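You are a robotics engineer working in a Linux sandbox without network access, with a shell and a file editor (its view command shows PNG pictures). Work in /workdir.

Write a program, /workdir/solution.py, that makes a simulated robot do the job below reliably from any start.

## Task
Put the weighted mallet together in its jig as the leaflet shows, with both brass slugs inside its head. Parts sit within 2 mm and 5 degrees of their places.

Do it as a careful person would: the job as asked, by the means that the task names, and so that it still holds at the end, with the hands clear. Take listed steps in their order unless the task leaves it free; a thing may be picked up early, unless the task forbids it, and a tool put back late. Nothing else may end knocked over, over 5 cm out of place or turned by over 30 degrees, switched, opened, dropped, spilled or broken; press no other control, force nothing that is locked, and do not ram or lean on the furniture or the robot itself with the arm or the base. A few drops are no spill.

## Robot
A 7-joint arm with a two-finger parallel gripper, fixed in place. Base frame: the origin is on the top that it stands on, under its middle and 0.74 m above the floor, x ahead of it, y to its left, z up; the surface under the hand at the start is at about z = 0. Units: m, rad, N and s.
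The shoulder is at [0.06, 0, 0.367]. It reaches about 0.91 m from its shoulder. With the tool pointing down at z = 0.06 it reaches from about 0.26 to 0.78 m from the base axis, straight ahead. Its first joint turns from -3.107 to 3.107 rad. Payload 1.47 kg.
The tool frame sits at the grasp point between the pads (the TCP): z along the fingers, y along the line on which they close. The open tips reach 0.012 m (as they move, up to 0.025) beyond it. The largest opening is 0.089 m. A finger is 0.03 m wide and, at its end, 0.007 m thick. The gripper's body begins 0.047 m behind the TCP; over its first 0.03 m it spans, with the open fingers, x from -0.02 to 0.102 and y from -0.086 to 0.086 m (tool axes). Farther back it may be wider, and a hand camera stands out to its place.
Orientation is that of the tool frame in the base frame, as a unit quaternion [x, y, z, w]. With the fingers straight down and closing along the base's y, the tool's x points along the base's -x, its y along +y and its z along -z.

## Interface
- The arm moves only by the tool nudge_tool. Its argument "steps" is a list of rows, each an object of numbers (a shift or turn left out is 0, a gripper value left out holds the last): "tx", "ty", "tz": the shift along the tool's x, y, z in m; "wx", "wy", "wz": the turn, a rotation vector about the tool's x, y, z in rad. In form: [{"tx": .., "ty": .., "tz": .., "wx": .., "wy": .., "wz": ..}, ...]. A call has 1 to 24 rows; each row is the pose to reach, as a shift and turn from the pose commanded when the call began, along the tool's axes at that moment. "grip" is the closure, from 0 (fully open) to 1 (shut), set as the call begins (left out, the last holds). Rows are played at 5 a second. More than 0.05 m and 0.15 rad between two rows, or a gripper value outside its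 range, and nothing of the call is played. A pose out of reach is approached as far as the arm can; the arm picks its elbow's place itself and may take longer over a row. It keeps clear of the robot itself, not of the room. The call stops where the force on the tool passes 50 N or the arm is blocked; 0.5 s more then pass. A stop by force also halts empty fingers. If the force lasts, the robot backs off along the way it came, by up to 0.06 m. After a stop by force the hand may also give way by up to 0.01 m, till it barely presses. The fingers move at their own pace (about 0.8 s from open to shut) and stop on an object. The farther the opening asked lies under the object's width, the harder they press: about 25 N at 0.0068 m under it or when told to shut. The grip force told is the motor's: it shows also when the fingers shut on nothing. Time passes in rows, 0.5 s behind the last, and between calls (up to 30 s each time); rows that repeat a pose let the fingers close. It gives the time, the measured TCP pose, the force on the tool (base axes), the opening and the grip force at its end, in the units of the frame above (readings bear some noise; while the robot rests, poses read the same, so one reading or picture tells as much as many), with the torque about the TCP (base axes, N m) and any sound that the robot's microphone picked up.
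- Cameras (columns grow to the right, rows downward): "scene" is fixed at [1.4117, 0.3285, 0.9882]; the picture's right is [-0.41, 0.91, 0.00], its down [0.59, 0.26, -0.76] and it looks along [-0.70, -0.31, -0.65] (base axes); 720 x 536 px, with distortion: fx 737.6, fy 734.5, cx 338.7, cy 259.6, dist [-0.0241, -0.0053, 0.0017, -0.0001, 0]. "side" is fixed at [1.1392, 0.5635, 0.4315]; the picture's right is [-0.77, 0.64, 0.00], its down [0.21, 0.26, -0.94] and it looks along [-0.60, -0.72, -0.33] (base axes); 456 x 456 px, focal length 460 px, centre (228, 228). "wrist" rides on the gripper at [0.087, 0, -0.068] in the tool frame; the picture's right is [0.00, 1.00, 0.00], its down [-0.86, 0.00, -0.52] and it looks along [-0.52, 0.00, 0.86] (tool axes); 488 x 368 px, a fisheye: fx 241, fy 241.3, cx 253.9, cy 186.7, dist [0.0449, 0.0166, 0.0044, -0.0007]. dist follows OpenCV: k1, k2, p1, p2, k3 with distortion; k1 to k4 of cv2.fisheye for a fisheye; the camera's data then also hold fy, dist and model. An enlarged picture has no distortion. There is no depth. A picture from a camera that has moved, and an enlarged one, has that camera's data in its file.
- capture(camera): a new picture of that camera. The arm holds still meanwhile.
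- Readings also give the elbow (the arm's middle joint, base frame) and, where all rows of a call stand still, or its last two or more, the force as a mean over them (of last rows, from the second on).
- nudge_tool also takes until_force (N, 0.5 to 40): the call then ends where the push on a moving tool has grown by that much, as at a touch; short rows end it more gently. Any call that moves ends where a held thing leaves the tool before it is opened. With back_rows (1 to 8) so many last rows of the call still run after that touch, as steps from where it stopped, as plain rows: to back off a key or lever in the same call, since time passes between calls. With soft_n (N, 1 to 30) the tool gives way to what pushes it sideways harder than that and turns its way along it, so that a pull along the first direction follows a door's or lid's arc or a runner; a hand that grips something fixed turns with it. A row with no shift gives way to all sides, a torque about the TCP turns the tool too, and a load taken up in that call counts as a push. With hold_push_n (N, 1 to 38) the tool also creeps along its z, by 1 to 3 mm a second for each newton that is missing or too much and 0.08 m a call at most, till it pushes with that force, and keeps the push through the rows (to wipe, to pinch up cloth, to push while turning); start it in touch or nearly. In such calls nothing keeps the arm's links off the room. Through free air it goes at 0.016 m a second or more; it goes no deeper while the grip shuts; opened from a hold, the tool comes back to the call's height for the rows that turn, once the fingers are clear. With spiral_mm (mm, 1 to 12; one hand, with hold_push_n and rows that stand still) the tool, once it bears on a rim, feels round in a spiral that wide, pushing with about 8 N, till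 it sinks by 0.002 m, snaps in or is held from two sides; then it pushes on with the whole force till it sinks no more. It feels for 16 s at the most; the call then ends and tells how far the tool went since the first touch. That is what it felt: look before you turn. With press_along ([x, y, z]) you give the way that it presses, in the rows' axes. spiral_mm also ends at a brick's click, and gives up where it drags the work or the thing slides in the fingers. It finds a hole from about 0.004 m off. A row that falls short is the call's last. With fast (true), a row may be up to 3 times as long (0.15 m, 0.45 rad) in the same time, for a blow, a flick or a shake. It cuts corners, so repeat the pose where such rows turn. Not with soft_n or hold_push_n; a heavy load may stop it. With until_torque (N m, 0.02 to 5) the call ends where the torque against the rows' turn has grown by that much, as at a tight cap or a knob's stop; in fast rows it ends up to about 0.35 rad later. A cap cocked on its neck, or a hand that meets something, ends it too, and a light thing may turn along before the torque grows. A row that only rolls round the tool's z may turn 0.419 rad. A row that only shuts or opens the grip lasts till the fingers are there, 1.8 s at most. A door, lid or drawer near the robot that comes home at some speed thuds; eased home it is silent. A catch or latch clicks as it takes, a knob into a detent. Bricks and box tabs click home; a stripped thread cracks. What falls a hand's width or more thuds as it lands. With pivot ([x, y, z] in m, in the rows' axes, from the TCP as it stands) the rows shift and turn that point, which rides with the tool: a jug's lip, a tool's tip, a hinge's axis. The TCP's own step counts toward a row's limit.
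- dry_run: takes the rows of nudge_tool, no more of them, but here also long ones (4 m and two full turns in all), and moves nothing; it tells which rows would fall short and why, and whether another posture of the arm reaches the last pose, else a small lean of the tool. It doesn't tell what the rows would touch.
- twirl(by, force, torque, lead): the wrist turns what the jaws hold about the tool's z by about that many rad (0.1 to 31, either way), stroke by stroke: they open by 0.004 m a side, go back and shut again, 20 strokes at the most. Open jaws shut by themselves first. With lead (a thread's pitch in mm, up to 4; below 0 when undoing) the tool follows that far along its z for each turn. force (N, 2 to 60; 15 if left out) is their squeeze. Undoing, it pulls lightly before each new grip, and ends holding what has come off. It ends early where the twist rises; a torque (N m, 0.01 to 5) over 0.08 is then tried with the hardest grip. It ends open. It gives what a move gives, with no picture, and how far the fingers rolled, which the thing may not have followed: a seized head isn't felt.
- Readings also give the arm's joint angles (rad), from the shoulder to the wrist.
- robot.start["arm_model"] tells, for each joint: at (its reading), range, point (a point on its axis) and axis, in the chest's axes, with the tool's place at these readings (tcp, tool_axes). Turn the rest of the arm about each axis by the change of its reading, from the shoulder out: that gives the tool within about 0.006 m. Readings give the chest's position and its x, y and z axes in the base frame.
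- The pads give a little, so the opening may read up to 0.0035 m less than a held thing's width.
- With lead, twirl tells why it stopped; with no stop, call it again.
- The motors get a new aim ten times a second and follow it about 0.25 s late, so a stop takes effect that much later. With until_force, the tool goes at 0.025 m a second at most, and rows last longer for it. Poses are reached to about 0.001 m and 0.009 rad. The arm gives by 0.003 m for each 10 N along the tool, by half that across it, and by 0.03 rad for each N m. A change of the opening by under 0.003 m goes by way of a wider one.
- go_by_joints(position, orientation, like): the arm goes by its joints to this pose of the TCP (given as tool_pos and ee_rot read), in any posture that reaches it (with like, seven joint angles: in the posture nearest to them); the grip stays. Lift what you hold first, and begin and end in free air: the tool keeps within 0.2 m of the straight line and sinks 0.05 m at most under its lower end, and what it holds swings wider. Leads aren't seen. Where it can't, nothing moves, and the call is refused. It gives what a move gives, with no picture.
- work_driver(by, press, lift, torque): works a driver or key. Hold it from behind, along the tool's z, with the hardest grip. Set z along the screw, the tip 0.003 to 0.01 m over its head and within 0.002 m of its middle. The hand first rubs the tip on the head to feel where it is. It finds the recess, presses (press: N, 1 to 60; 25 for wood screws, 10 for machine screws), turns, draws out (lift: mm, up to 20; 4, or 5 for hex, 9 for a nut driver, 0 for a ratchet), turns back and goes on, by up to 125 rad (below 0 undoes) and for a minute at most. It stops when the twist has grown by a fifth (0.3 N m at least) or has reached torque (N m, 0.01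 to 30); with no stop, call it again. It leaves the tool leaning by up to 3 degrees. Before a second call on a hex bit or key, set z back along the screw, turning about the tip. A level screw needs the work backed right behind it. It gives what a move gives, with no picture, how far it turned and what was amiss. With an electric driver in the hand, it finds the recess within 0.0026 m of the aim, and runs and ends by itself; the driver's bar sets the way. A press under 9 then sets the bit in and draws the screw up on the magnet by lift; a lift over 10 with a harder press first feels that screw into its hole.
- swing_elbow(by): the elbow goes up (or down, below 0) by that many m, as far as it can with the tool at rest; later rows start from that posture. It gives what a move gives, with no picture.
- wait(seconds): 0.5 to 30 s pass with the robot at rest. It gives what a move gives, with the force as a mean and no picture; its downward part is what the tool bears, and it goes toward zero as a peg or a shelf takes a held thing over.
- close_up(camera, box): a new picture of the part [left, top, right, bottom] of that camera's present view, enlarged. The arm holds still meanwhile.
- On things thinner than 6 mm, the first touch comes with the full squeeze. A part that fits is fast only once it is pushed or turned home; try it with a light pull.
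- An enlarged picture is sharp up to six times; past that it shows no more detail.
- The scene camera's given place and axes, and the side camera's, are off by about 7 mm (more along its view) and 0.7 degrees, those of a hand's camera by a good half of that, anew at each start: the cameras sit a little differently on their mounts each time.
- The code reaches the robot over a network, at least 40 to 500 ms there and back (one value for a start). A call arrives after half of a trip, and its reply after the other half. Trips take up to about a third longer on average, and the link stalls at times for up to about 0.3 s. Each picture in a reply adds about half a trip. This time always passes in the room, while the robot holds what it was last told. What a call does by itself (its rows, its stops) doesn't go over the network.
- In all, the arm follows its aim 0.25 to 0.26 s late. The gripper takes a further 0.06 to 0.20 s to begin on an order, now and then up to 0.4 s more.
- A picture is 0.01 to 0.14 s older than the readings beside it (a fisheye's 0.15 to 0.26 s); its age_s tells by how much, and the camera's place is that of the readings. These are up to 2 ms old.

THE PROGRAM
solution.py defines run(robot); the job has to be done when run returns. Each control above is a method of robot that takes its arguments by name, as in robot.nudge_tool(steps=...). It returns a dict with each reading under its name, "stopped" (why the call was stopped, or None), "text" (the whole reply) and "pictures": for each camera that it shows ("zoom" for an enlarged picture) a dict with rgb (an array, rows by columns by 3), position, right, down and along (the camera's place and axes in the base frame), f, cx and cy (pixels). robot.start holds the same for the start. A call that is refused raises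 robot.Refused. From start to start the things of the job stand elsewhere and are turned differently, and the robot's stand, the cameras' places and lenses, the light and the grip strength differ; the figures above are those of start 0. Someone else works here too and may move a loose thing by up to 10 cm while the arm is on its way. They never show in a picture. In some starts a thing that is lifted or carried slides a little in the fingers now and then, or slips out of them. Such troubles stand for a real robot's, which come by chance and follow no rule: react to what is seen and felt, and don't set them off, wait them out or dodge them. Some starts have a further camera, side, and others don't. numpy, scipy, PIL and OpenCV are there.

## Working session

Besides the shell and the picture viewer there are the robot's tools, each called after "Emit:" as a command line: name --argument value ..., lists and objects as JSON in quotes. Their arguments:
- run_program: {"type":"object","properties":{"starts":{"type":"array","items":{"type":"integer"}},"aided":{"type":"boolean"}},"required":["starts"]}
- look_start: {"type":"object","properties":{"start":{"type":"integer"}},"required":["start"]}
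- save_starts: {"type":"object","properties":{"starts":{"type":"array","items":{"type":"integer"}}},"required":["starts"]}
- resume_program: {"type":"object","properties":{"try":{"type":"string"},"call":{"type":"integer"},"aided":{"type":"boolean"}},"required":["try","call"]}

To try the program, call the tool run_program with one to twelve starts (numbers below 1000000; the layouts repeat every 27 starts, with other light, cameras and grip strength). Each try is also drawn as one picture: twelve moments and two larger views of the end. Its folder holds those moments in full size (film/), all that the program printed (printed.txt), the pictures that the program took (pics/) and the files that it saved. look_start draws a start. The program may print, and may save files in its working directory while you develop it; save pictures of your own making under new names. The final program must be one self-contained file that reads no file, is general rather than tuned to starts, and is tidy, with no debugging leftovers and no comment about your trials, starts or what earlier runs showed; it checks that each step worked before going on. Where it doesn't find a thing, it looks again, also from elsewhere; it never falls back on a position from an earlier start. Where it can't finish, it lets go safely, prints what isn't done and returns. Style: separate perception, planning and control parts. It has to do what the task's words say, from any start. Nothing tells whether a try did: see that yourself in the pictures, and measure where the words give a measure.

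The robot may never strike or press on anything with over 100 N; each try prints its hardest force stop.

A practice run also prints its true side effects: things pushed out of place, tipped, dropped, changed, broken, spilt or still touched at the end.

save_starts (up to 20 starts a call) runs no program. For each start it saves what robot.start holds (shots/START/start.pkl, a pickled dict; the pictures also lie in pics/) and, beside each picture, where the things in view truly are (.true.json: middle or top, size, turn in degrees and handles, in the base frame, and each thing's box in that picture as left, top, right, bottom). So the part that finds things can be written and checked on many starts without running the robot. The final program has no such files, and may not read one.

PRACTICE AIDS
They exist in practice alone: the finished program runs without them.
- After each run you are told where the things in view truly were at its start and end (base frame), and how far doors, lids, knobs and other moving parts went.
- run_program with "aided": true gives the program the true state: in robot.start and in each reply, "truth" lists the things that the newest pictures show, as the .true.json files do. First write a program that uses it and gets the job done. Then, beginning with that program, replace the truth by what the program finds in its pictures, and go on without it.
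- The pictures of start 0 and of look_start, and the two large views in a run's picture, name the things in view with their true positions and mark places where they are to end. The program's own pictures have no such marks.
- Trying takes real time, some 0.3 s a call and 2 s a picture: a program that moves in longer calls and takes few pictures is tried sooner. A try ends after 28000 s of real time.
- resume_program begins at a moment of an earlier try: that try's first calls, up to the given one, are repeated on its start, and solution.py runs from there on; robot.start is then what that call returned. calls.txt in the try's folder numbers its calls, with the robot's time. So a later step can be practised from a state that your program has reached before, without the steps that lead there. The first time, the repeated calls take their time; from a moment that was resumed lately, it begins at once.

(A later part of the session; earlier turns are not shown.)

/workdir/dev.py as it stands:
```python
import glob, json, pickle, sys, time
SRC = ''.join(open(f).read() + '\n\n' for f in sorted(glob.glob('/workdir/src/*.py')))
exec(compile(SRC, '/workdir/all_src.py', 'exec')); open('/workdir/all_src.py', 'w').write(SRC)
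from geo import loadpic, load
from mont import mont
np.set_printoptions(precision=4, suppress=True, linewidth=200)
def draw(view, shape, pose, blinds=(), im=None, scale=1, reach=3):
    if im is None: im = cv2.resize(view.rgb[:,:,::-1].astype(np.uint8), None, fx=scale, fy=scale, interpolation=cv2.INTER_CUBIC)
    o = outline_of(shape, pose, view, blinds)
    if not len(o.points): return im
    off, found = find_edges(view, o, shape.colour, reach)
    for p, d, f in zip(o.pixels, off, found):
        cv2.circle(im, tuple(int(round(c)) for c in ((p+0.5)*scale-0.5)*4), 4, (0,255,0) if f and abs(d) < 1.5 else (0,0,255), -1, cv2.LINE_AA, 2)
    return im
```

```bash
cd /workdir && cat src/h_control.py; cat debug.py; cat build.sh sum.sh show.sh
```

```text
# =============================================================================
# Control
# =============================================================================

ROWS_PER_CALL = 24
ENTRY_GAP = 0.006       # a part is lined up this far above the point where it goes in


class OutOfReach(Trouble):
    """The arm can't go there."""


class Arm:
    """Moves the arm and the fingers. Every move is taken from the measured pose."""

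    def __init__(self, robot):
        self.robot = robot
        self._read(robot.start)

    def _read(self, reply):
        self.pose = pose_of(reply['tool_pos'], Rotation.from_quat(reply['ee_rot']).as_matrix())
        self.joints = np.array(reply['joint angles'])
        self.opening = reply['gripper_width']
        self.force = np.array(reply.get('mean force', reply['ft_force']))
        self.stopped = reply['stopped']

    def _call(self, control, **arguments):
        try:
            self._read(getattr(self.robot, control)(**arguments))
        except self.robot.Refused as refusal:
            raise OutOfReach(f'the robot refused a move ({refusal})') from None

    def _rows(self, poses):
        twists = [twist_to(np.eye(4), inverse(self.pose) @ pose) for pose in poses]
        return [dict(zip(('tx', 'ty', 'tz', 'wx', 'wy', 'wz'), map(float, twist))) for twist in twists]

    def _steps(self, corners, step):
        poses = []
        for a, b in zip([self.pose] + corners, corners):
            distance, angle = gap(a, b)
            count = int(max(distance / step, angle / 0.1)) + 1
            poses += [nudged(a, twist_to(a, b) * (k + 1) / count) for k in range(count)]
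        return poses

    def can_follow(self, corners):
        return 'would fall short' not in self.robot.dry_run(steps=self._rows(corners))

    def glide(self, corners, step=0.02, **options):
        """Goes along straight lines through the poses; tells whether it got to the last without a stop."""
        poses = self._steps(list(corners), step)
        poses.append(poses[-1])
        for first in range(0, len(poses), ROWS_PER_CALL):
            some = poses[first:first + ROWS_PER_CALL]
            self._call('nudge_tool', steps=self._rows(some), **options)
            if self.stopped:
                return False
            distance, angle = gap(self.pose, some[-1])
            if distance > 0.007 or angle > 0.07:
                raise OutOfReach('the arm fell short of its aim')
        return True

    def go_by_joints(self, pose, joints):
        self._call('go_by_joints', position=pose[:3, 3].tolist(), like=joints.tolist(),
                   orientation=Rotation.from_matrix(pose[:3, :3]).as_quat().tolist())

    def set_opening(self, opening):
        """Opens the fingers that wide; with 0 they grip as hard as they can."""
        self._call('nudge_tool', steps=[{'tz': 0.0}], grip=float(np.clip(1 - opening / FULL_OPENING, 0, 1)))

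    def rest(self):
        self._call('wait', seconds=0.5)

    def holds(self, width):
        return max(width - 0.0055, 0.004) < self.opening < width + 0.004


@dataclass
class Load:
    """A part in the hand."""
    shape: Shape
    pose: np.ndarray        # in the tool's frame
    width: float

    def hold(self):
        return Hold(inverse(self.pose), self.width, RELEASE_PLAY)


class Hand:
    """Gets about, takes parts and puts them down, and notices when one leaves the fingers."""

    def __init__(self, arm, eyes, planner, world):
        self.arm, self.eyes, self.planner, self.world = arm, eyes, planner, world
        self.load = None
        self.way_out = []       # poses that lead back up from where the hand is at work

    # ---- getting about

    def balls(self):
        """What the hand takes up, with its load."""
        hand = hand_balls(self.arm.opening)
        return np.vstack([hand, part_balls(self.load.shape, self.load.pose)]) if self.load else hand

    def travel(self, pose, joints):
        route = self.planner.route(self.arm.joints, joints, self.balls())
        if route is None:
            raise OutOfReach('there is no free way')
        for posture in self.planner.stages(self.arm.joints, route)[:-1]:
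            self._go(posture)
        self._go(joints, pose)
        self.arm.rest()
        self.check_load()

    def _go(self, joints, pose=None, halvings=3):
        """Goes one stage; if the robot refuses it, in two halves."""
        try:
            self.arm.go_by_joints(self.planner.kinematics.forward(joints)[0][0] if pose is None else pose, joints)
        except OutOfReach:
            if not halvings:
                raise
            self._go((self.arm.joints + joints) / 2, None, halvings - 1)
            self._go(joints, pose, halvings - 1)
        self._check_move()

    def move(self, poses, step=0.012):
        self.arm.glide(poses, step)
        self._check_move()

    def feel(self, pose, step, force):
        """Goes towards the pose till it meets that force; tells whether it got there."""
        arrived = self.arm.glide([pose], step, until_force=force)
        self.check_load()
        return arrived

    def back_out(self):
        """Goes back up to where the hand can travel."""
        ahead = [pose for pose in self.way_out if pose[2, 3] > self.arm.pose[2, 3] + 0.002]
        if ahead:
            self.move(ahead)
        self.way_out = []

    def _check_move(self):
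        self.check_load()
        if self.arm.stopped:
            raise Trouble(f'the arm was stopped ({self.arm.stopped})')

    def check_load(self):
        if self.load and not self.arm.holds(self.load.width):
            shape = self.load.shape
            self.world.fallen, self.load = Thing(shape, self.arm.pose @ self.load.pose), None
            raise Trouble(f'the {shape.name} has left the fingers')

    # ---- taking a part

    def take(self, thing, pick):
        """Hovers over a part, looks at it and picks it up; False if it has to be planned anew."""
        self.arm.set_opening(pick.hold.opening)
        self._come_to(pick)
        wide = self.eyes.wide()
        self.eyes.scan(wide)
        if thing not in self.world.loose or not self.eyes.measure(thing, wide):
            self.world.forget(thing)
            return False
        pick = self.planner.access(thing.shape, self.planner.berth_of(thing), pick.hold,
                                   Room.of(self.world, but=[thing]), self.arm.joints)
        if not pick or np.any(np.array(gap(pick.path[0], self.arm.pose)) > (0.035, 0.3)) or not self._can_follow(pick):
            return False
        self._grasp(thing, pick)
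        return True

    def _come_to(self, access):
        try:
            self.travel(access.path[0], access.joints)
        except OutOfReach:
            self.planner.barred.append(access.path[2])
            raise

    def _can_follow(self, access):
        works = self.arm.can_follow(access.path)
        if not works:
            self.planner.barred.append(access.path[2])
        return works

    def _grasp(self, thing, pick):
        arm, hold, (hover, entry, grasp) = self.arm, pick.hold, pick.path
        self.move([hover], 0.02)
        self.way_out = [entry, hover]
        if not (self.feel(entry, 0.006, 4) and self.feel(grasp, 0.005, 4)) and gap(arm.pose, grasp)[0] > 0.0015:
            self.world.forget(thing)
            raise Trouble(f'the fingers met something on their way to the {thing.shape.name}')
        in_hand = inverse(arm.pose) @ pick.part
        arm.set_opening(0)
        if not arm.holds(hold.width):
            arm.set_opening(hold.opening)
            self.world.forget(thing)
            raise Trouble(f'the fingers did not close on the {thing.shape.name}')
        self.world.loose.remove(thing)
        self.load = Load(thing.shape, squared(in_hand, hold), hold.width)
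        self._leave(pick)

    def _leave(self, access):
        """Leaves a berth by the way that was planned, taken from where the hand is."""
        self.way_out = [shifted(self.arm.pose, pose[:3, 3] - access.path[2, :3, 3]) for pose in access.path[1::-1]]
        self.back_out()

    # ---- putting a part down

    def access_to(self, berth):
        """The way to bring the load to the berth as it is held, or None."""
        return self.planner.access(self.load.shape, berth, self.load.hold(), Room.of(self.world), self.arm.joints)

    def see_load(self):
        """Measures how the load sits in the fingers; tells whether that worked."""
        pose = self.eyes.held(self.load.shape, self.load.pose)
        if pose is not None:
            self.load.pose = pose
        return pose is not None

    def bring(self, berth):
        """Carries the load to hover over the berth; gives the access, or None if it can't get there as it is held."""
        for _ in range(4):
            place, planned = self.access_to(berth), self.load.pose
            if not place:
                return None
            self._come_to(place)
            self.see_load()
            if np.all(np.array(gap(planned, self.load.pose)) < (0.003, 0.06)) and self._can_follow(place):
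                self.way_out = list(place.path[1::-1])
                return place
        return None

    def tool_for(self, pose):
        """The tool's pose that puts the load at this one."""
        return self.load.shape.nearest_turn(pose, self.arm.pose @ self.load.pose) @ inverse(self.load.pose)

    def let_go(self, place):
        self.arm.set_opening(self.load.hold().opening)
        self.load = None
        self._leave(place)

    def put_down(self, berth):
        """Lays the load on the bench; tells whether it could get there."""
        shape, place = self.load.shape, self.bring(berth)
        if place:
            self.move([self.tool_for(shifted(berth.pose, Z * berth.rise))])
            self.feel(self.tool_for(shifted(berth.pose, -Z * 0.002)), 0.002, 3)
            self.world.loose.append(Thing(shape, berth.pose, 0.004))
            self.let_go(place)
        return place is not None

    def lay_aside(self):
        """Lays the load on a free spot of the bench; failing that, sets it down gently where the hand is."""
        thing = Thing(self.load.shape, self.arm.pose @ self.load.pose)
        for rest in thing.shape.rests:
            spots = itertools.islice(self.planner.free_spots(thing, rest, self.eyes.is_bench), 60)
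            if any(self.put_down(spot) for spot in spots):
                return
        self.way_out = [self.arm.pose]
        self.feel(shifted(self.arm.pose, -Z * (thing.shape.lowest(self.arm.pose @ self.load.pose) + 0.002)), 0.003, 3)
        self.arm.set_opening(self.load.hold().opening)
        self.world.fallen, self.load = thing, None
        self.back_out()

    def insert(self, step, berth):
        """Puts the load into its berth in the jig; tells whether it could get there as it is held."""
        arm, place = self.arm, self.bring(berth)
        if not place:
            return False
        for offset in 0.0012 * np.array([(0, 0), (0, 0), (0, 1), (0, -1), (1, 0), (-1, 0)]):
            self.move([self.tool_for(shifted(berth.pose, Z * berth.rise))])
            self.see_load()
            home = self.tool_for(berth.pose @ flat_pose(*offset, 0))
            self.move([shifted(home, Z * berth.rise)])
            self.feel(shifted(home, -Z * 0.0012 * (not step.drop)), 0.002, step.force)
            short = arm.pose[2, 3] - home[2, 3]
            if short < 0.002 and (not self.see_load() or arm.pose[2, 3] - self.tool_for(berth.pose)[2, 3] < 0.004):
                if step.has_room:
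                    self.feel(self.tool_for(berth.pose), 0.002, step.force)
                self.let_go(place)
                return True
            self.move([shifted(arm.pose, Z * (berth.rise - short))])
        raise Trouble(f'the {step.shape.name} does not go in')


def squared(in_hand, hold):
    """A part's pose in the tool's frame, once the pads have centred it and turned it flat to them."""
    if not hold.is_square:
        return in_hand
    planned = inverse(hold.pose)
    return nudged(planned, twist_to(planned, in_hand) * (1, 0, 1, 0, 1, 0))


# ---- development only
import time as _time, pickle as _pickle, traceback as _tb
np.set_printoptions(precision=1, suppress=True, linewidth=200)
_S = dict(t=0.0, truth=[], n=0, log=[], pics=0)


class _Spy:
    def __init__(self, robot):
        self._r = robot; self.start = robot.start; self.Refused = robot.Refused; self._see(robot.start)
    def _see(self, r):
        _S['t'] = r.get('time', _S['t']); _S['truth'] = r.get('truth') or _S['truth']
    def __getattr__(self, name):
        def call(**kw):
            _S['n'] += 1
            try: r = getattr(self._r, name)(**kw)
            except self.Refused as e:
                P('REFUSED', name, e, [np.round(v, 3).tolist() for v in kw.values()] if name == 'go_by_joints' else '', 'from', _S['job'].hand.arm.pose[:3,3].round(3).tolist(), _S['job'].hand.arm.joints.round(3).tolist()); raise
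            self._see(r)
            if r.get('stopped'): P('   stop', name, r['stopped'], 'F', r.get('ft_force'))
            if 'would fall short' in r: P('   dry', r['would fall short'][:150])
            for k in r:
                if 'sound' in k or 'hear' in k or 'microphone' in k: P('   SOUND', k, r[k])
            return r
        return call


def P(*a):
    with open('dbg.txt', 'a') as f: _print(f"[{_S['n']} {_S['t']:.0f}s]", *a, file=f)


_print = print
def print(*a):
    P('!!', *a); _print(*a)


def _err(shape, pose):
    c = [np.array(t['centre']) for t in _S['truth'] if t['name'].split()[-1] == shape.name]
    return min(((pose[:3, 3] - p) * 1e3 for p in c), key=np.linalg.norm) if c else None


def _wrap(owner, name, after):
    old = owner[name] if isinstance(owner, dict) else getattr(owner, name)
    def new(*a, **k):
        t = _time.process_time(); r = old(*a, **k); _S['cpu'] = _time.process_time() - t
        after(r, *a, **k); return r
    if isinstance(owner, dict): owner[name] = new
    else: setattr(owner, name, new)


def _lastfit(r, shape, guess, views, *a, **k):
    _S['fit', shape.name] = _S['last'] = (r, guess, views)
def _fs(shape=None):
    f = _S.get(('fit', shape.name) if shape else 'last', (Fit(None),))[0]; return 'sup %.2f n %d' % (f.support, f.count)
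def _keep(tag, shape):
    if ('fit', shape.name) not in _S: return
    fit, guess, views = _S['fit', shape.name]
    _S['log'].append(dict(tag=tag, n=_S['n'], shape=shape.name, guess=guess, pose=fit.pose, views=[(v.given_pose, v.pose, [(b.pose, b.half, b.rounding) for b in v.blinds], v.focal) for v in views],
                          tint=np.median(_S['job'].eyes.tints['wrist'], 0), tool=_S['job'].hand.arm.pose, truth=_S['truth'],
                          world=[(b.pose, b.half, b.rounding) for b in _S['job'].world.blinds()]))
def _scan(r, eyes, view):
    now = {id(t): t for t in eyes.world.things() if t not in eyes.world.built}; old = _S.get('known', {})
    new = [f'+{t.shape.name}{t.position[:2].round(3).tolist()}{"" if abs(t.pose[2,2])>.9 else "LYING"} e{_err(t.shape, t.pose)}' for k, t in now.items() if k not in old]
    new += [f'-{t.shape.name}' for k, t in old.items() if k not in now and k != _S.get('taken')]
    _S['known'] = now
    if new: P('scan', view.camera, 'cpu %.1f' % _S['cpu'], ' '.join(new))
def _take(r, hand, thing, pick):
    if r: _S['taken'] = id(thing)
    P('take', thing.shape.name, r, 'tilt %.0f' % (np.arccos(min(-pick.path[2][2, 2], 1)) / DEG), 'w %.1f' % (hand.arm.opening * 1e3), 'cost %.1f' % pick.cost, 'tight' * (pick.hold.play < 0.005))
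def _held(r, eyes, shape, in_hand):
    _keep('held', shape); P('  held', _fs(shape), None if r is None else (twist_to(in_hand, r)[[0, 1, 2, 4]] * 1e3, 'e', _err(shape, eyes.arm.pose @ r)))
def _seated(r, eyes, shape, pose):
    if shape is not SLUG: _keep('seated', shape)
    P('  seated', shape.name, r is not None, *(() if shape is SLUG else (_fs(shape), twist_to(pose, _S['fit', shape.name][0].pose) * 1e3)))
def _measure(r, eyes, thing, wide):
    _keep('measure', thing.shape); P('  measure', r, _fs(thing.shape), 'e', _err(thing.shape, thing.pose))
def _fallen(r, eyes, shape, place, views):
    w = eyes.world
    if ('fit', shape.name) in _S:
        _S['fit', shape.name] = (_S['ff'], pose_of(place), views); _keep('fallen', shape)
        _S['log'][-1]['things'] = [(t.shape.name, t.pose, t.doubt, t in w.built) for t in w.things()]; _S['log'][-1]['fix'] = (w.jig, w.leaflet, w.wall)
    f = _S['ff']; t = [t for t in _S['truth'] if t['name'].endswith(shape.name)]
    t = min(t, key=lambda t: np.linalg.norm(t['centre'] - place)) if t else {}
    P('  fallen', shape.name, r is not None, 'sup %.2f n %d' % (f.support, f.count), 'jig', (inverse(w.jig) @ f.pose)[:3, 3] * 1e3, 'tilt %.0f' % (np.arccos(abs(f.pose[2, 2])) / DEG), 'e', _err(shape, f.pose), 'true tilt', t.get('tilt'), 'cpu %.1f' % _S['cpu'])
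def _backdrop(r, eyes, views):
    w = eyes.world; l = inverse(w.jig) @ w.leaflet; a = inverse(w.jig) @ w.wall if w.wall is not None else np.eye(4)
    P('backdrop', r, _fs(), 'leaflet', (l[:2, 3] * 1e3), round(yaw_of(l) / DEG), 'e', _err(LEAFLET, w.leaflet @ pose_of((0, 0, .133))), 'wall', round(np.linalg.norm(a[:2, 3]), 3), round(yaw_of(a) / DEG), 'cpu %.1f' % _S['cpu'])
_wrap(globals(), 'fit_outline', _lastfit)
_wrap(Eyes, 'scan', _scan); _wrap(Hand, 'take', _take); _wrap(Eyes, 'held', _held); _wrap(Eyes, 'seated', _seated); _wrap(Eyes, 'measure', _measure); _wrap(Eyes, 'spot_backdrop', _backdrop)
_wrap(Eyes, 'sight_jig', lambda r, e, v: P('sight', r, _fs(), twist_to(np.eye(4), e.mount) * 1e3, 'jig', e.world.jig[:2, 3] * 1e3, '%.2f' % (yaw_of(e.world.jig) / DEG), 'doubt %.1f' % (e.mount_doubt * 1e3)))
_wrap(Job, '__init__', lambda r, job, robot: _S.update(job=job))
_wrap(globals(), 'fit_fallen', lambda r, *a: _S.update(ff=r)); _wrap(Eyes, 'fallen', _fallen)
_wrap(globals(), 'refit_held', lambda r, shape, *a: P('  refit', 'sup %.2f' % r.support))
_wrap(Eyes, 'suspects', lambda r, e, shape, v: P('  suspects', v.camera, shape.name, [p[:2].round(3).tolist() for p in r[:4]]))
_wrap(Planner, 'detour', lambda r, p, thing, *a: P('  detour', thing.shape.name, r[0] is not None, 'cpu %.0f' % _S['cpu']))
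_old_open = Arm.set_opening
def _open(arm, opening):
    job = _S['job']
    if job.hand.load and opening > 0:
        P('  release at', (inverse(job.world.jig) @ arm.pose @ job.hand.load.pose)[:3, 3] * 1e3, 'F', arm.force)
    _old_open(arm, opening)
Arm.set_opening = _open
DROPS = 0.0
_rng = None
_old_bring = Hand.bring
def _bring(hand, berth):
    """test only: lose the part somewhere on its way"""
    global _rng
    _rng = _rng or np.random.default_rng(int(abs(hand.world.jig[0, 3]) * 1e7) % 100000)
    key = ('dropped', len(_S['job'].done))
    if key not in _S and _rng.random() < DROPS:
        _S[key] = True
        place = hand.access_to(berth)
        if place:
            share = min(_rng.uniform(0, 1.25), 1)
            route = hand.planner.route(hand.arm.joints, place.joints, hand.balls())
            if route is not None:
                nodes = np.vstack([hand.arm.joints, route]); d = np.r_[0, np.cumsum(distance_of(nodes[1:], nodes[:-1]))]
                q = np.array([np.interp(share * d[-1], d, nodes[:, k]) for k in range(7)])
                hand.travel(hand.planner.kinematics.forward(q)[0][0], q)
                P('DROP', hand.load.shape.name, 'share %.2f' % share, (inverse(hand.world.jig) @ hand.arm.pose @ hand.load.pose)[:3, 3] * 1e3)
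                _old_open(hand.arm, hand.load.width + 0.012); _old_open(hand.arm, 0); hand.check_load()
    return _old_bring(hand, berth)
Hand.bring = _bring
_run = run
def run(robot):
    t = _time.time()
    try: _run(_Spy(robot))
    except Exception: P('CRASH', _tb.format_exc()[-1500:])
    _pickle.dump(_S['log'], open('log.pkl', 'wb'))
    P('end real %.0f cpu %.0f' % (_time.time() - t, _time.process_time()))
#!/bin/bash
# build.sh [final]
cd /workdir; python3 - "$1" <<'P'
import glob, sys
s = '\n\n\n'.join(open(f).read().strip('\n') for f in sorted(glob.glob('src/*.py'))) + '\n'
if sys.argv[1] != 'final': s += open('debug.py').read().replace('DROPS = 0.0', 'DROPS = ' + (sys.argv[1] or '0'))
compile(s, 'solution.py', 'exec'); open('solution.py', 'w').write(s); print(s.count('\n'), 'lines')
P
python3 -m pyflakes solution.py 2>/dev/null | head
#!/bin/bash
# short summary of runs: sum.sh 016
for d in $(ls -d runs/$1_start* | sort -t t -k3 -n); do n=$(basename $d); echo "== $n  stops $(grep -c '   stop' $d/dbg.txt) helds $(grep -c '  held' $d/dbg.txt) None $(grep -c 'held.*None' $d/dbg.txt) refused $(grep -c REFUSED $d/dbg.txt) $(grep 'end real' $d/dbg.txt)"; ./show.sh $n ${2:-140} | grep -E '!!|CRASH|DROP|detour|fallen|seated handle' | grep -v 'put together' | head -${3:-12}; done
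#!/bin/bash
sed 's/array//g; s/nudge_tool stopped in //; s/: the force on the tool changed by as much as was asked; the commanded pose now lies on the row.s line, as far along as the tool got//; s/; the commanded pose is now the measured one//; s/[][(),'"'"']//g; s/  */ /g' runs/$1/dbg.txt | cut -c1-${2:-170}
```

```bash
cd /workdir && cat src/g_planning.py
```

```text
# =============================================================================
# Planning: holds, ways in and out, routes and places to look from
# =============================================================================

GRASP_PLAY, TIGHT_PLAY, RELEASE_PLAY = 0.007, 0.003, 0.004
GRIP_STATIONS = {CHEEK: (0, 0.018, -0.018, 0.035, -0.035), CORE: (0, 0.008, -0.008), DOWEL: (0, 0.016, -0.016),
                 SLUG: (0, 0.006, -0.006, 0.01, -0.01, 0.014, -0.014), HANDLE: (0, -0.01, 0.015, 0.03)}
POST_STATIONS = (0, 0.006, -0.006, 0.012, -0.012)
PAD_POINTS = grid(np.linspace(-PAD_HALF_WIDTH, PAD_HALF_WIDTH, 15), [0], np.linspace(-PAD_LENGTH, 0, 19))
SELF_MARGIN = 0.011     # the robot does not go nearer to its own stand than about this


@dataclass(eq=False)
class Hold:
    pose: np.ndarray        # of the tool, in the part's frame
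    width: float
    play: float             # between each finger and the part, when they are open
    cost: float = 0.0
    is_square: bool = True  # the pads lie flat on the part

    @property
    def opening(self):
        return self.width + 2 * self.play


@dataclass(eq=False)
class Access:
    """A way for the hand to come to a part at its berth, or to bring it there."""
    hold: Hold
    part: np.ndarray        # the part's pose, in the one of its like turns that the hold refers to
    path: np.ndarray        # the tool's poses: hovering, at the entry, at the berth
    joints: np.ndarray      # when hovering
    cost: float


@dataclass
class Lookout:
    pose: np.ndarray
    joints: np.ndarray
    cost: float


def holds_of(shape, pose, awkward=False):
    """Holds for a part that rests in this pose, the best first.

    awkward adds those for a tight spot: with little play, leaning sideways, or by a rod's two ends.
    """
    up = upmost_axis(pose)
    is_post = shape.is_round and up[2] != 0
    axes = [Y] if is_post else [axis for axis in np.eye(3) if not axis @ up and shape.extent(axis) < 0.07
                                and (awkward or not (shape.is_round and axis[2]))]
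    sides = (1,) if sum(up @ same[:3, :3] @ up > 0.99 for same in shape.turns) > 1 else (1, -1)
    deepest = shape.extent(up) - (0.0013 if shape.is_round else 0.0025)
    depths = {min(depth, deepest) for depth in ((0.0105, 0.021, 0.032) if is_post else (0.0105, 0.0215))}
    stances = [(tilt * DEG, 0) for tilt in range(-70, 71, 10)]
    if awkward and not shape.is_round:
        stances += itertools.product((0, -20 * DEG, 20 * DEG), np.array([15, -15, 22, -22]) * DEG)
    holds = [_hold(shape, up, axis * side, *stance, depth, station)
             for axis, side, stance, depth, station in itertools.product(
                 axes, sides, stances, depths, POST_STATIONS if is_post else GRIP_STATIONS[shape])]
    holds = list(filter(None, holds))
    if awkward:
        holds += [replace(hold, play=TIGHT_PLAY, cost=hold.cost + 1) for hold in holds if hold.is_square]
    return sorted(holds, key=lambda hold: hold.cost)


def _hold(shape, up, across, tilt, roll, depth, station):
    """The hold with the fingers closing along across, and their lowest corner so deep under the part's top."""
    along = np.abs(np.cross(across, up))
    width, height, length = (shape.extent(axis) for axis in (across, up, along))
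    rotation = np.column_stack([np.cross(across, -up), across, -up]) @ turn(Y * tilt) @ turn(X * roll)
    width = width * np.cos(roll) + 0.4 * height * abs(np.sin(roll))
    tip = tip_reach(width)
    pad = (PAD_POINTS + Z * tip) @ rotation.T
    level = height / 2 - depth - (pad @ up).min() + (width / 2 + GRASP_PLAY + 0.004) * abs(np.sin(roll))
    middle = pad[pad @ up + level < height / 2].mean(0)
    pose = pose_of(up * level + along * (station - middle @ along) - across * (middle @ across), rotation)
    steps = np.linspace(-0.5, 0.5, 57)
    face = (np.outer(steps * shape.size[2], Z) if shape.is_round and not across[2] else
            grid(steps[::4] * min(length, 0.14), steps[::4] * height) @ np.array([along, up]))
    x, _, z = moved(inverse(pose), face).T
    border = 0.001 if shape.is_round and not up[2] else 0.0025
    contact = face[(np.abs(x) < PAD_HALF_WIDTH - border) & (z < tip - border) & (z > tip - PAD_LENGTH)]
    extent = np.sqrt(12 * contact.var(0).sum()) if len(contact) > 2 else 0
    body = min(np.min(box.distance(moved(pose, BODY_BALLS[:, :3])) - BODY_BALLS[:, 3]) for box in shape.boxes)
    if extent < 0.0045 or body < 0:
        return None
    cost = (0.6 * (tilt / (30 * DEG)) ** 2 + 0.008 / extent + 30 * abs(station) + 12 * abs(roll)
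            + 0.3 * (depth > 0.03) + 1.0 * (depth < 0.011 and not shape.is_round))
    return Hold(pose, width, GRASP_PLAY, cost, not roll)


def between(poses, step=0.012):
    """Poses in small steps along straight lines through these, which are all turned alike."""
    return np.array([shifted(a, (b[:3, 3] - a[:3, 3]) * share) for a, b in zip(poses, poses[1:])
                     for share in np.linspace(0, 1, int(gap(a, b)[0] / step) + 2)])


class Planner:
    def __init__(self, kinematics, world):
        self.kinematics, self.world = kinematics, world
        self.stand = Room(STAND)
        self.barred = []        # poses of the tool that have proved to be out of reach
        self.random = np.random.default_rng(0)

    # ---- taking a part and putting it down

    def access(self, shape, berth, hold, room, near):
        """The best way for the hand to be at the berth with this hold, coming from the posture near; or None."""
        parts = berth.pose @ np.array(shape.turns)
        tools = parts @ hold.pose
        wrists = tools[:, :3, 3] - 0.247 * tools[:, :3, 2]
        possible = (tools[:, 2, 2] < -0.3) & (np.linalg.norm(wrists - SHOULDER, axis=1) < 0.73)
        possible[possible] = [not self._is_barred(tool) for tool in tools[possible]]
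        hand = np.vstack([finger_balls(hold.width), hand_balls(hold.opening)])
        if possible.any():
            possible[possible] = room.for_hand(tools[possible], hand, 0.001) > 0
        if not possible.any():
            return None
        parts, tools = parts[possible], tools[possible]
        numbers, joints = self.kinematics.postures(tools)
        costs = (self.kinematics.strain(joints) + 0.5 * distance_of(near, joints)
                 + self._tightness(tools, hand, room)[numbers])
        loaded = np.vstack([hand_balls(hold.opening), part_balls(shape, inverse(hold.pose))])
        paths, best = {}, None
        for k in np.argsort(costs):
            number = numbers[k]
            if best and costs[k] > best.cost - 0.2:
                break
            if number not in paths:
                paths[number] = self._way_out(tools[number], berth.rise, hand, loaded, room)
            hover = None if paths[number] is None else self._follow(paths[number], joints[k], loaded, room)
            if hover is not None:
                cost = (costs[k] + max(np.diff(self.kinematics.strain(np.array([joints[k], hover])))[0], 0)
                        + self._tightness(between(paths[number]), hand, room).max()
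                        - self._tightness(tools[[number]], hand, room)[0])
                if not best or cost < best.cost:
                    best = Access(hold, parts[number], paths[number], hover, cost)
        return best

    def _is_barred(self, tool):
        return any(np.all(np.array(gap(tool, pose)) < (0.006, 8 * DEG)) for pose in self.barred)

    def _tightness(self, tools, hand, room):
        """A cost for coming near to things, and a higher one for coming near to the robot's stand."""
        return (150 * np.maximum(0.004 - room.for_hand(tools, hand, -1), 0)
                + 800 * np.maximum(SELF_MARGIN - self.stand.for_hand(tools, hand, -1), 0))

    def _way_out(self, tool, rise, hand, loaded, room):
        """Hovering pose, entry and berth for the tool; from the entry it goes up or back along the fingers."""
        entry = shifted(tool, Z * rise)
        if room.for_hand(between([tool, entry], 0.005), hand).min() < 0:
            return None
        options = []
        for way in (Z, unit(Z - tool[:3, 2]), -tool[:3, 2]):
            line = np.tile(entry, (22, 1, 1))
            line[:, :3, 3] += np.outer(np.arange(22) * 0.008, way)
            is_open = np.cumprod(room.for_hand(line, loaded) > 0).astype(bool)
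            is_free = room.for_hand(line, loaded, room.cruise_floor) > CRUISE_MARGIN + 0.003
            if np.any(is_open & is_free):
                end = np.argmax(is_open & is_free)
                options.append((self._tightness(line[:end + 1], hand, room).max() + 0.02 * end, line[end]))
            if tool[2, 2] < -0.999:
                break
        return np.array([min(options, key=lambda option: option[0])[1], entry, tool]) if options else None

    def _follow(self, path, joints, loaded, room):
        """The posture at the hovering end of a path, given the one at its berth; None if the arm can't follow."""
        postures, reached = self.kinematics.solve(path, np.tile(joints, (len(path), 1)), rounds=9)
        works = (reached.all() and np.abs(postures - joints).max() < 0.9 and room.for_arm(self.kinematics, postures).min() > 0
                 and room.for_cruise(self.kinematics, postures[:1], loaded)[0] > 0)
        return postures[0] if works else None

    def berth_of(self, thing):
        """The berth of a loose thing: it has to rise till it is free of what it lies on or in."""
        rises = np.arange(0.008, 0.06, 0.002)
        room = Room.of(self.world, but=[thing]).for_hand(np.array([shifted(thing.pose, Z * rise) for rise in rises]),
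                                                         part_balls(thing.shape, np.eye(4)))
        return Berth(thing.pose, rises[np.argmax(room > 0.002)])

    def move(self, thing, berth, holds=None, but=()):
        """The best pair of accesses for taking a thing and putting it down at the berth, or None."""
        room, source = Room.of(self.world, but=[thing, *but]), self.berth_of(thing)
        best, lowest = None, np.inf
        for hold in holds or holds_of(thing.shape, thing.pose):
            if hold.cost > lowest - 1.5:
                break
            place = self.access(thing.shape, berth, replace(hold, play=RELEASE_PLAY), room, facing(berth.pose))
            if place and hold.cost + place.cost < lowest:
                pick = self.access(thing.shape, source, hold, room, place.joints)
                if pick and hold.cost + pick.cost + place.cost < lowest:
                    best, lowest = (pick, place), hold.cost + pick.cost + place.cost
        return best

    def detour(self, thing, berth, is_bench):
        """For a part that can't go straight to the berth: a move to a free spot, and the spot.

        If possible it is laid so that it can go on from there; else it is only got out of its corner.
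        """
        shape, room, source = thing.shape, Room.of(self.world, but=[thing]), self.berth_of(thing)
        holds = holds_of(shape, thing.pose, awkward=True)
        can_take = functools.cache(lambda hold: self.access(shape, source, hold, room, facing(thing.pose)))
        if not any(map(can_take, holds)):
            return None, None
        rests = [shape.rests[shape is DOWEL], shape.rest_of(thing.pose)]
        for is_last_leg, rest in zip((True, False), rests):
            for spot in itertools.islice(self.free_spots(thing, rest, is_bench), 0, 60, 3):
                is_help = is_last_leg or gap(spot.pose, thing.pose)[0] > 0.07
                plan = is_help and self.move(thing, spot, filter(can_take, holds))
                if plan and (not is_last_leg or self.move(Thing(shape, spot.pose), berth, but=[thing])):
                    return plan, spot
        return None, None

    def free_spots(self, thing, rest, is_bench):
        """Berths on the bench for a part that rests so: in easy reach and away from all else, the nearest first."""
        room = Room.of(self.world, but=[thing])
        steps = np.arange(-0.6, 0.61, 0.04)
        places = grid(steps, steps) + SHOULDER[:2]
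        places = places[np.abs(np.linalg.norm(places - SHOULDER[:2], axis=1) - 0.49) < 0.15]
        places = places[np.argsort(np.linalg.norm(places - thing.position[:2], axis=1))]
        lying = pose_of(rotation=rest)
        balls = part_balls(thing.shape, lying) + (0, 0, 0, 0.025 + 0.015 * thing.shape.is_round)
        yaws = [0] if thing.shape.is_round and rest[2, 2] > 0.7 else np.array([0, 40, -40, 90, -90]) * DEG
        for (x, y), yaw in itertools.product(places, yaws):
            frame = flat_pose(x, y, -thing.shape.lowest(lying), yaw_of(thing.pose) + yaw)
            ground = moved(frame, balls[:, :3])[:, None] * (1, 1, 0) + circle(balls[0, 3] + 0.01, 0, 6)
            if room.for_hand(frame[None], balls, -1)[0] > 0 and is_bench(ground.reshape(-1, 3)).all():
                yield Berth(frame @ lying)

    # ---- getting about

    def route(self, start, goal, balls, but=()):
        """Postures from start to goal between which the joints can move evenly, or None."""
        room = Room.of(self.world, but)
        ends = np.array([start, goal])
        leeway = np.minimum(room.for_cruise(self.kinematics, ends, balls), 0) - 0.002

        def is_clear(a, b):
            line = np.linspace(nodes[a], nodes[b], int(distance_of(nodes[a], nodes[b]) / 0.015) + 3)
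            allowed = min([0] + [leeway[k] for k in (a, b) if k < 2])
            return room.for_cruise(self.kinematics, line, balls).min() >= allowed

        nodes = ends
        for scatter in (0, 0.15, 0.4, 0.8):
            extra = self._waypoints(start, goal, scatter)
            nodes = np.vstack([nodes, extra[room.for_cruise(self.kinematics, extra, balls) > 0.004]])
            lengths = distance_of(nodes[:, None], nodes) + 0.05
            checked = set()
            for _ in range(150):
                earlier = dijkstra(lengths, indices=0, return_predecessors=True)[1]
                if earlier[1] < 0:
                    break
                chain = [1]
                while chain[0]:
                    chain.insert(0, earlier[chain[0]])
                for edge in zip(chain, chain[1:]):
                    if edge not in checked and not is_clear(*edge):
                        lengths[edge] = lengths[edge[::-1]] = 0
                        break
                    checked.add(edge)
                else:
                    return nodes[chain[1:]]
        return None

    def stages(self, start, route):
        """The route cut into stages on each of which the tool keeps near a straight line."""
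        def cut(a, b):
            places = self.kinematics.forward(np.linspace(a, b, 9))[0][:, :3, 3]
            if np.abs(places - np.linspace(places[0], places[-1], 9)).max() < 0.04 and np.abs(b - a).max() < 2.5:
                return [b]
            return cut(a, (a + b) / 2) + cut((a + b) / 2, b)

        return np.array([stage for a, b in zip([start, *route], route) for stage in cut(a, b)])

    def _waypoints(self, start, goal, scatter):
        """Postures about the direct way, with the hand raised and drawn towards a middle reach."""
        shares, lifts, pulls = grid(np.linspace(0, 1, 5), (0.04, 0.1, 0.2, 0.32), (0, 0.5, 1)).T
        seeds = start + shares[:, None] * (goal - start) + scatter * self.random.normal(size=(len(shares), 7))
        tools = self.kinematics.forward(seeds)[0]
        outward = tools[:, :2, 3] - SHOULDER[:2]
        tools[:, :2, 3] += pulls[:, None] * (0.42 * unit(outward) - outward)
        tools[:, 2, 3] = np.maximum(tools[:, 2, 3], self.world.cruise_level + 0.01) + lifts
        return self.kinematics.solve(tools, seeds, rounds=8)[0]

    def lookouts(self, point, heights, balls):
        """Poses of the tool and postures from which the hand's camera sees the point, unhindered."""
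        tools = []
        for height, yaw, tilt in itertools.product(heights, np.arange(0, 360, 20) * DEG, (0, -20 * DEG, 20 * DEG)):
            camera = pose_of(rotation=turn(Z * yaw) @ TOOL_DOWN @ turn(Y * tilt)) @ CAMERA_MOUNT
            sight = camera[:3, :3] @ (0, 0.15, 1)
            camera[:3, 3] = point + sight * height / sight[2]
            if not hidden(camera[:3, 3], point[None], STAND + self.world.backdrop())[0]:
                tools.append(camera @ inverse(CAMERA_MOUNT))
        if not tools:
            return []
        tools = np.array(tools)
        numbers, joints = self.kinematics.postures(tools)
        if not len(numbers):
            return []
        costs = self.kinematics.strain(joints) + 4 * (1 + tools[numbers, 2, 2])
        is_free = Room.of(self.world).for_cruise(self.kinematics, joints, balls) > 0.005
        return [Lookout(tools[k], posture, cost) for k, posture, cost in zip(numbers[is_free], joints[is_free], costs[is_free])]


def distance_of(a, b):
    """About how far the hand travels between two postures."""
    return np.linalg.norm((a - b) * JOINT_WEIGHTS, axis=-1)


def facing(pose):
    """A plain posture that is turned towards a place."""
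    x, y, _ = pose[:3, 3] - SHOULDER
    return np.array([np.arctan2(y, x), 0.3, 0, 2.2, 0, 0.9, 0])
```

```bash
cd /workdir && cat src/f_kinematics.py | sed -n 1,167p; cat relog.py; cat ed.py; grep -n "seated slug" runs/016_start*/dbg.txt runs/013_start*/dbg.txt | cut -c1-90
```

```text
# =============================================================================
# Planning: the arm's kinematics and the room that it needs
# =============================================================================

TOOL_DOWN = np.diag([-1.0, 1.0, -1.0])
JOINT_WEIGHTS = np.array([0.6, 0.6, 0.4, 0.4, 0.2, 0.2, 0.1])      # about how far a radian moves the hand
JOINT_MARGIN = 0.2
CRUISE_MARGIN = 0.011


class Kinematics:
    """Works on many postures at once: joints are arrays of n by 7, poses of n by 4 by 4."""

    def __init__(self, start):
        model, chest = start['arm_model'], np.array(start['chest position'])
        self.known = np.array(model['at'])
        self.low, self.high = np.array(model['range']).T
        self.points, self.axes = np.array(model['point']) + chest, unit(model['axis'])
        self.skews = np.array([np.cross(np.eye(3), axis) for axis in self.axes])
        self.tool = pose_of(model['tcp'] + chest, Rotation.from_matrix(np.transpose(model['tool_axes'])).as_matrix())

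    def forward(self, joints):
        """The tool's poses, and a point on each joint's axis with that axis."""
        change = np.atleast_2d(joints) - self.known
        count = len(change)
        rotation, shift = np.tile(np.eye(3), (count, 1, 1)), np.zeros((count, 3))
        points, axes = np.empty((2, count, 7, 3))
        sines, versines = np.sin(change)[..., None, None], 1 - np.cos(change)[..., None, None]
        for k, skew in enumerate(self.skews):
            points[:, k], axes[:, k] = rotation @ self.points[k] + shift, rotation @ self.axes[k]
            rotation = rotation @ (np.eye(3) + sines[:, k] * skew + versines[:, k] * (skew @ skew))
            shift = points[:, k] - rotation @ self.points[k]
        tools = np.tile(np.eye(4), (count, 1, 1))
        tools[:, :3, :3], tools[:, :3, 3] = rotation @ self.tool[:3, :3], rotation @ self.tool[:3, 3] + shift
        return tools, points, axes

    def _jacobians(self, joints):
        tools, points, axes = self.forward(joints)
        return tools, np.concatenate([np.cross(axes, tools[:, None, :3, 3] - points), 0.3 * axes], 2).swapaxes(1, 2)

    def solve(self, goals, seeds, rounds=14, wrap=False):
        """Postures near the seeds for these poses of the tool, and which of them get there."""
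        joints = np.array(seeds, float)
        for _ in range(rounds):
            tools, jacobians = self._jacobians(joints)
            left = goals[..., :3, :3] @ tools[:, :3, :3].swapaxes(1, 2)
            axis = (left - left.swapaxes(1, 2))[:, [2, 0, 1], [1, 2, 0]] / 2
            angle = np.arctan2(np.linalg.norm(axis, axis=1), (np.trace(left, axis1=1, axis2=2) - 1) / 2)
            error = np.c_[goals[..., :3, 3] - tools[:, :3, 3], 0.3 * unit(axis) * angle[:, None]]
            damped = jacobians @ jacobians.swapaxes(1, 2) + 2e-4 * np.eye(6)
            step = (jacobians.swapaxes(1, 2) @ np.linalg.solve(damped, error[..., None]))[..., 0]
            joints += step * np.minimum(1, 0.5 / (np.abs(step).max(1, keepdims=True) + 1e-9))
            if wrap:
                joints[:, 6] = (joints[:, 6] + np.pi) % (2 * np.pi) - np.pi
            joints = np.clip(joints, self.low + JOINT_MARGIN, self.high - JOINT_MARGIN)
        return joints, np.linalg.norm(error, axis=1) < 0.0007

    def postures(self, goals):
        """Postures with the elbow up for each pose of the tool: the pose's number and the joints."""
        variants = np.array([(0, 0), (0.4, 0), (-0.4, 0), (0.9, -0.7), (-0.9, 0.7), (0, 1.6), (0, -1.6)])
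        numbers = np.repeat(np.arange(len(goals)), 2 * len(variants))
        swivel, forearm = np.tile(variants, (2 * len(goals), 1)).T
        wrist = goals[numbers, :3, 3] - 0.247 * goals[numbers, :3, 2] - SHOULDER
        far = np.clip((np.hypot(wrist[:, 0], wrist[:, 1]) - 0.3) / 0.4, 0, 1)
        seeds = np.column_stack([np.arctan2(wrist[:, 1], wrist[:, 0]) - 0.7 * swivel, 1.2 * far - 0.2, swivel,
                                 2.6 - 1.7 * far, forearm, np.full(len(far), 0.9), np.zeros(len(far))])
        across = self.forward(seeds)[0][:, :3, :2].swapaxes(1, 2) @ goals[numbers, :3, :1]
        roll = np.arctan2(across[:, 1, 0], across[:, 0, 0])
        other_end = np.tile(np.repeat([False, True], len(variants)), len(goals))
        seeds[:, 6] = np.where(other_end, -2.5 * np.sign(roll), roll)
        useful = ~other_end | (np.abs(roll) > 2)
        joints, reached = self.solve(goals[numbers[useful]], seeds[useful], rounds=24)
        return numbers[useful][reached], joints[reached]

    def strain(self, joints):
        """How awkward the postures are: near a joint's limit, near a dead point, twisted or bent back."""
        spare = np.minimum(joints - self.low, self.high - joints)
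        weakest = np.linalg.svd(self._jacobians(joints)[1], compute_uv=False)[:, -1]
        return (3 * np.maximum(0.45 - spare, 0).sum(1) + 15 * np.maximum(0.09 - weakest, 0)
                + 0.15 * np.abs(joints[:, [2, 4]]).sum(1) + 1.0 * (joints[:, 5] < 0))

    def link_balls(self, joints):
        """The tool's poses, and the centres and radii of balls that cover the arm."""
        tools, points, axes = self.forward(joints)
        shoulder, upper, elbow, wrist, flange = (points[:, k] for k in (1, 2, 3, 5, 6))
        knee, knuckle = wrist - 0.22 * axes[:, 4], flange - 0.097 * axes[:, 6]
        balls = [(shoulder + 0.7 * (upper - shoulder), 0.075), (upper, 0.08), (elbow, 0.085),
                 ((elbow + knee) / 2, 0.07), (knee, 0.06), (wrist + 0.67 * (knee - wrist), 0.06),
                 (wrist + 0.33 * (knee - wrist), 0.07), (wrist, 0.075), (knuckle, 0.06),
                 ((knuckle + flange) / 2, 0.055), (flange, 0.05)]
        return tools, np.stack([centre for centre, _ in balls], 1), np.array([radius for _, radius in balls])


def finger_balls(opening):
    """Rows of (x, y, z, radius) in the tool's frame that cover the fingers."""
    half, tip, share = opening / 2, tip_reach(opening), opening / FULL_OPENING
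    knuckle = np.array([0, 0.047 + 0.025 * share, -0.045 - 0.022 * share])
    root = np.array([0, half + 0.008, tip - 0.045])
    finger = balls_of(
        (grid(np.linspace(-0.0115, 0.0115, 5), [half + 0.0035], tip - np.linspace(0.0035, 0.0335, 4)), 0.0035),
        (grid((-PAD_HALF_WIDTH, PAD_HALF_WIDTH), (half, half + PAD_THICKNESS), [tip]), 0),
        (grid([0], [half + 0.007], tip - np.array([0.016, 0.026, 0.036])), 0.0075),
        (np.linspace(root, knuckle, 4), 0.014))
    return np.vstack([finger, finger * (1, -1, 1, 1)])


def balls_of(*groups):
    return np.vstack([np.c_[centres, np.full(len(centres), radius)] for centres, radius in groups])


BODY_BALLS = balls_of(
    (grid([0], (-0.035, -0.012, 0.012, 0.035), [-0.067]), 0.024), (grid([0], (-0.045, 0.045), [-0.08]), 0.023),
    (grid([0], (-0.016, 0.016), (-0.1, -0.135)), 0.042), (grid([-0.04], [0], (-0.095, -0.118)), 0.025),
    ([(0.086, 0, -0.07)], 0.027), ([(0.07, 0, -0.095), (0.05, 0, -0.117)], 0.017))


def hand_balls(opening):
    return np.vstack([finger_balls(opening), BODY_BALLS])


def part_balls(shape, pose):
    """Rows of (x, y, z, radius) that fill a part at this pose."""
    groups = []
    for box in shape.boxes_at(pose):
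        half = box.half + box.rounding
        radius = half.min()
        steps = [np.linspace(radius - h, h - radius, min(int(np.ceil(h / radius)), 6)) for h in half]
        groups.append((moved(box.pose, grid(*steps)), radius))
    return balls_of(*groups)


class Room:
    """Boxes that the robot has to keep clear of."""

    def __init__(self, boxes, cruise_level=0.0):
        self.boxes, self.cruise_floor = boxes, cruise_level - CRUISE_MARGIN
        self.bounds = np.array([(box.corners().min(0) - 0.02, box.corners().max(0) + 0.02) for box in boxes])

    @staticmethod
    def of(world, but=()):
        return Room([box.grown(0.002) for box in STAND] + [box.grown(0.001) for box in world.fixtures()]
                    + [box.grown(world.backdrop_doubt) for box in world.backdrop()]
                    + [box.widened(min(thing.doubt, 0.004)) for thing in world.things(but) for box in thing.boxes()],
                    world.cruise_level)

    def clearance(self, centres, radii, floor=0.0):
        """For each of n sets of m balls: how far, up to 0.02 m, it is from all boxes and from the floor."""
        room = np.minimum(centres[..., 2] - floor - radii, 0.02)
        radii = np.broadcast_to(radii, room.shape)
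        lows, highs = (centres - radii[..., None]).min(0), (centres + radii[..., None]).max(0)
        near = np.all((lows < self.bounds[:, 1:]) & (highs > self.bounds[:, :1]), axis=2)
        for k in np.flatnonzero(near.any(1)):
            some = near[k]
            room[:, some] = np.minimum(room[:, some], self.boxes[k].distance(centres[:, some]) - radii[:, some])
        return room.min(1)

    def for_hand(self, tools, balls, floor=0.0):
        centres = balls[:, :3] @ tools[:, :3, :3].swapaxes(1, 2) + tools[:, None, :3, 3]
        return self.clearance(centres, balls[:, 3], floor)

    def for_arm(self, kinematics, joints):
        return self.clearance(*kinematics.link_balls(joints)[1:], floor=0.005) - 0.003

    def for_cruise(self, kinematics, joints, balls):
        tools, centres, radii = kinematics.link_balls(joints)
        return np.minimum(self.for_hand(tools, balls, self.cruise_floor),
                          self.clearance(centres, radii, 0.015)) - CRUISE_MARGIN
from dev import *
import os
class Run:
    def __init__(s, name):
        s.dir = f'/workdir/runs/{name}'; s.log = pickle.load(open(s.dir + '/log.pkl', 'rb'))
        s.meta = {f: json.load(open(f[:-4] + '.json')) for f in sorted(glob.glob(s.dir + '/pics/*.png')) if os.path.exists(f[:-4] + '.json')}
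    def views(s, e):
        out = []
        for given, pose, blinds, focal in e['views']:
            f = min(s.meta, key=lambda f: np.linalg.norm(np.array(s.meta[f]['position']) - given[:3, 3]) + np.linalg.norm(np.array(s.meta[f]['along']) - given[:3, 2]) + abs(s.meta[f]['f'] - focal[0]) * 1e-3)
            v = View(loadpic(f), blinds=[Box(*b) for b in blinds]); v.pose = pose; v.balance(e['tint']); v.file = f; v.is_enlarged = 'zoom' in f; v.camera = 'wrist'
            out.append(v)
        return out
SH = {s.name: s for s in (CHEEK, CORE, DOWEL, SLUG, HANDLE, STOPS, RACK)}
def picfile(run, n):
    calls = [int(l.split()[0]) for l in open(f'/workdir/runs/{run}/calls.txt') if l.split()[-1] in ('capture', 'close_up')]
    files = [f for f in sorted(glob.glob(f'/workdir/runs/{run}/pics/*.png')) if not os.path.basename(f).startswith('000_')]
    assert len(calls) == len(files), (len(calls), len(files))
    return files[max(k for k, c in enumerate(calls) if c <= n)]
def pic(run, n): return cv2.imread(picfile(run, n))
def edit(p, *pairs):
    p = '/workdir/' + p; s = open(p).read()
    for a, b in pairs:
        assert s.count(a) == 1, (p, s.count(a), a[:80])
        s = s.replace(a, b)
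    open(p, 'w').write(s)
def cut(p, start, end, new):
    """replace from start up to (not including) end; end None = to the file's end"""
    p = '/workdir/' + p; s = open(p).read()
    assert s.count(start) == 1, (p, s.count(start), start)
    i = s.index(start); j = len(s) if end is None else s.index(end, i + 1)
    open(p, 'w').write(s[:i] + new + s[j:])
runs/016_start0/dbg.txt:67:[239 314s]   seated slug True
runs/016_start0/dbg.txt:107:[355 462s]   seated slug False
runs/016_start0/dbg.txt:109:[359 467s]   seated slug True
runs/016_start11/dbg.txt:75:[292 380s]   seated slug True
runs/016_start11/dbg.txt:87:[336 436s]   seated slug True
runs/016_start3/dbg.txt:69:[245 312s]   seated slug True
runs/016_start3/dbg.txt:76:[270 345s]   seated slug False
runs/016_start3/dbg.txt:78:[274 348s]   seated slug False
runs/016_start3/dbg.txt:79:[278 353s]   seated slug True
runs/016_start4/dbg.txt:110:[361 480s]   seated slug False
runs/016_start4/dbg.txt:112:[365 484s]   seated slug False
runs/016_start4/dbg.txt:113:[366 484s]   seated slug False
runs/016_start4/dbg.txt:114:[370 488s]   seated slug True
runs/016_start4/dbg.txt:121:[394 517s]   seated slug True
runs/016_start5/dbg.txt:68:[237 303s]   seated slug True
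runs/016_start5/dbg.txt:75:[262 334s]   seated slug False
runs/016_start5/dbg.txt:77:[266 337s]   seated slug False
runs/016_start5/dbg.txt:78:[270 342s]   seated slug True
runs/016_start7/dbg.txt:69:[250 330s]   seated slug True
runs/016_start7/dbg.txt:76:[274 364s]   seated slug True
runs/016_start9/dbg.txt:87:[292 467s]   seated slug False
runs/016_start9/dbg.txt:89:[296 471s]   seated slug False
runs/016_start9/dbg.txt:90:[297 471s]   seated slug False
runs/016_start9/dbg.txt:91:[301 478s]   seated slug False
runs/016_start9/dbg.txt:92:[302 478s]   seated slug False
runs/016_start9/dbg.txt:139:[494 817s]   seated slug True
runs/016_start9/dbg.txt:147:[522 863s]   seated slug False
runs/016_start9/dbg.txt:149:[526 867s]   seated slug True
runs/013_start1/dbg.txt:69:[234 302s]   seated slug True
runs/013_start1/dbg.txt:76:[259 331s]   seated slug True
runs/013_start2/dbg.txt:105:[343 436s]   seated slug True
runs/013_start2/dbg.txt:116:[384 488s]   seated slug True
```

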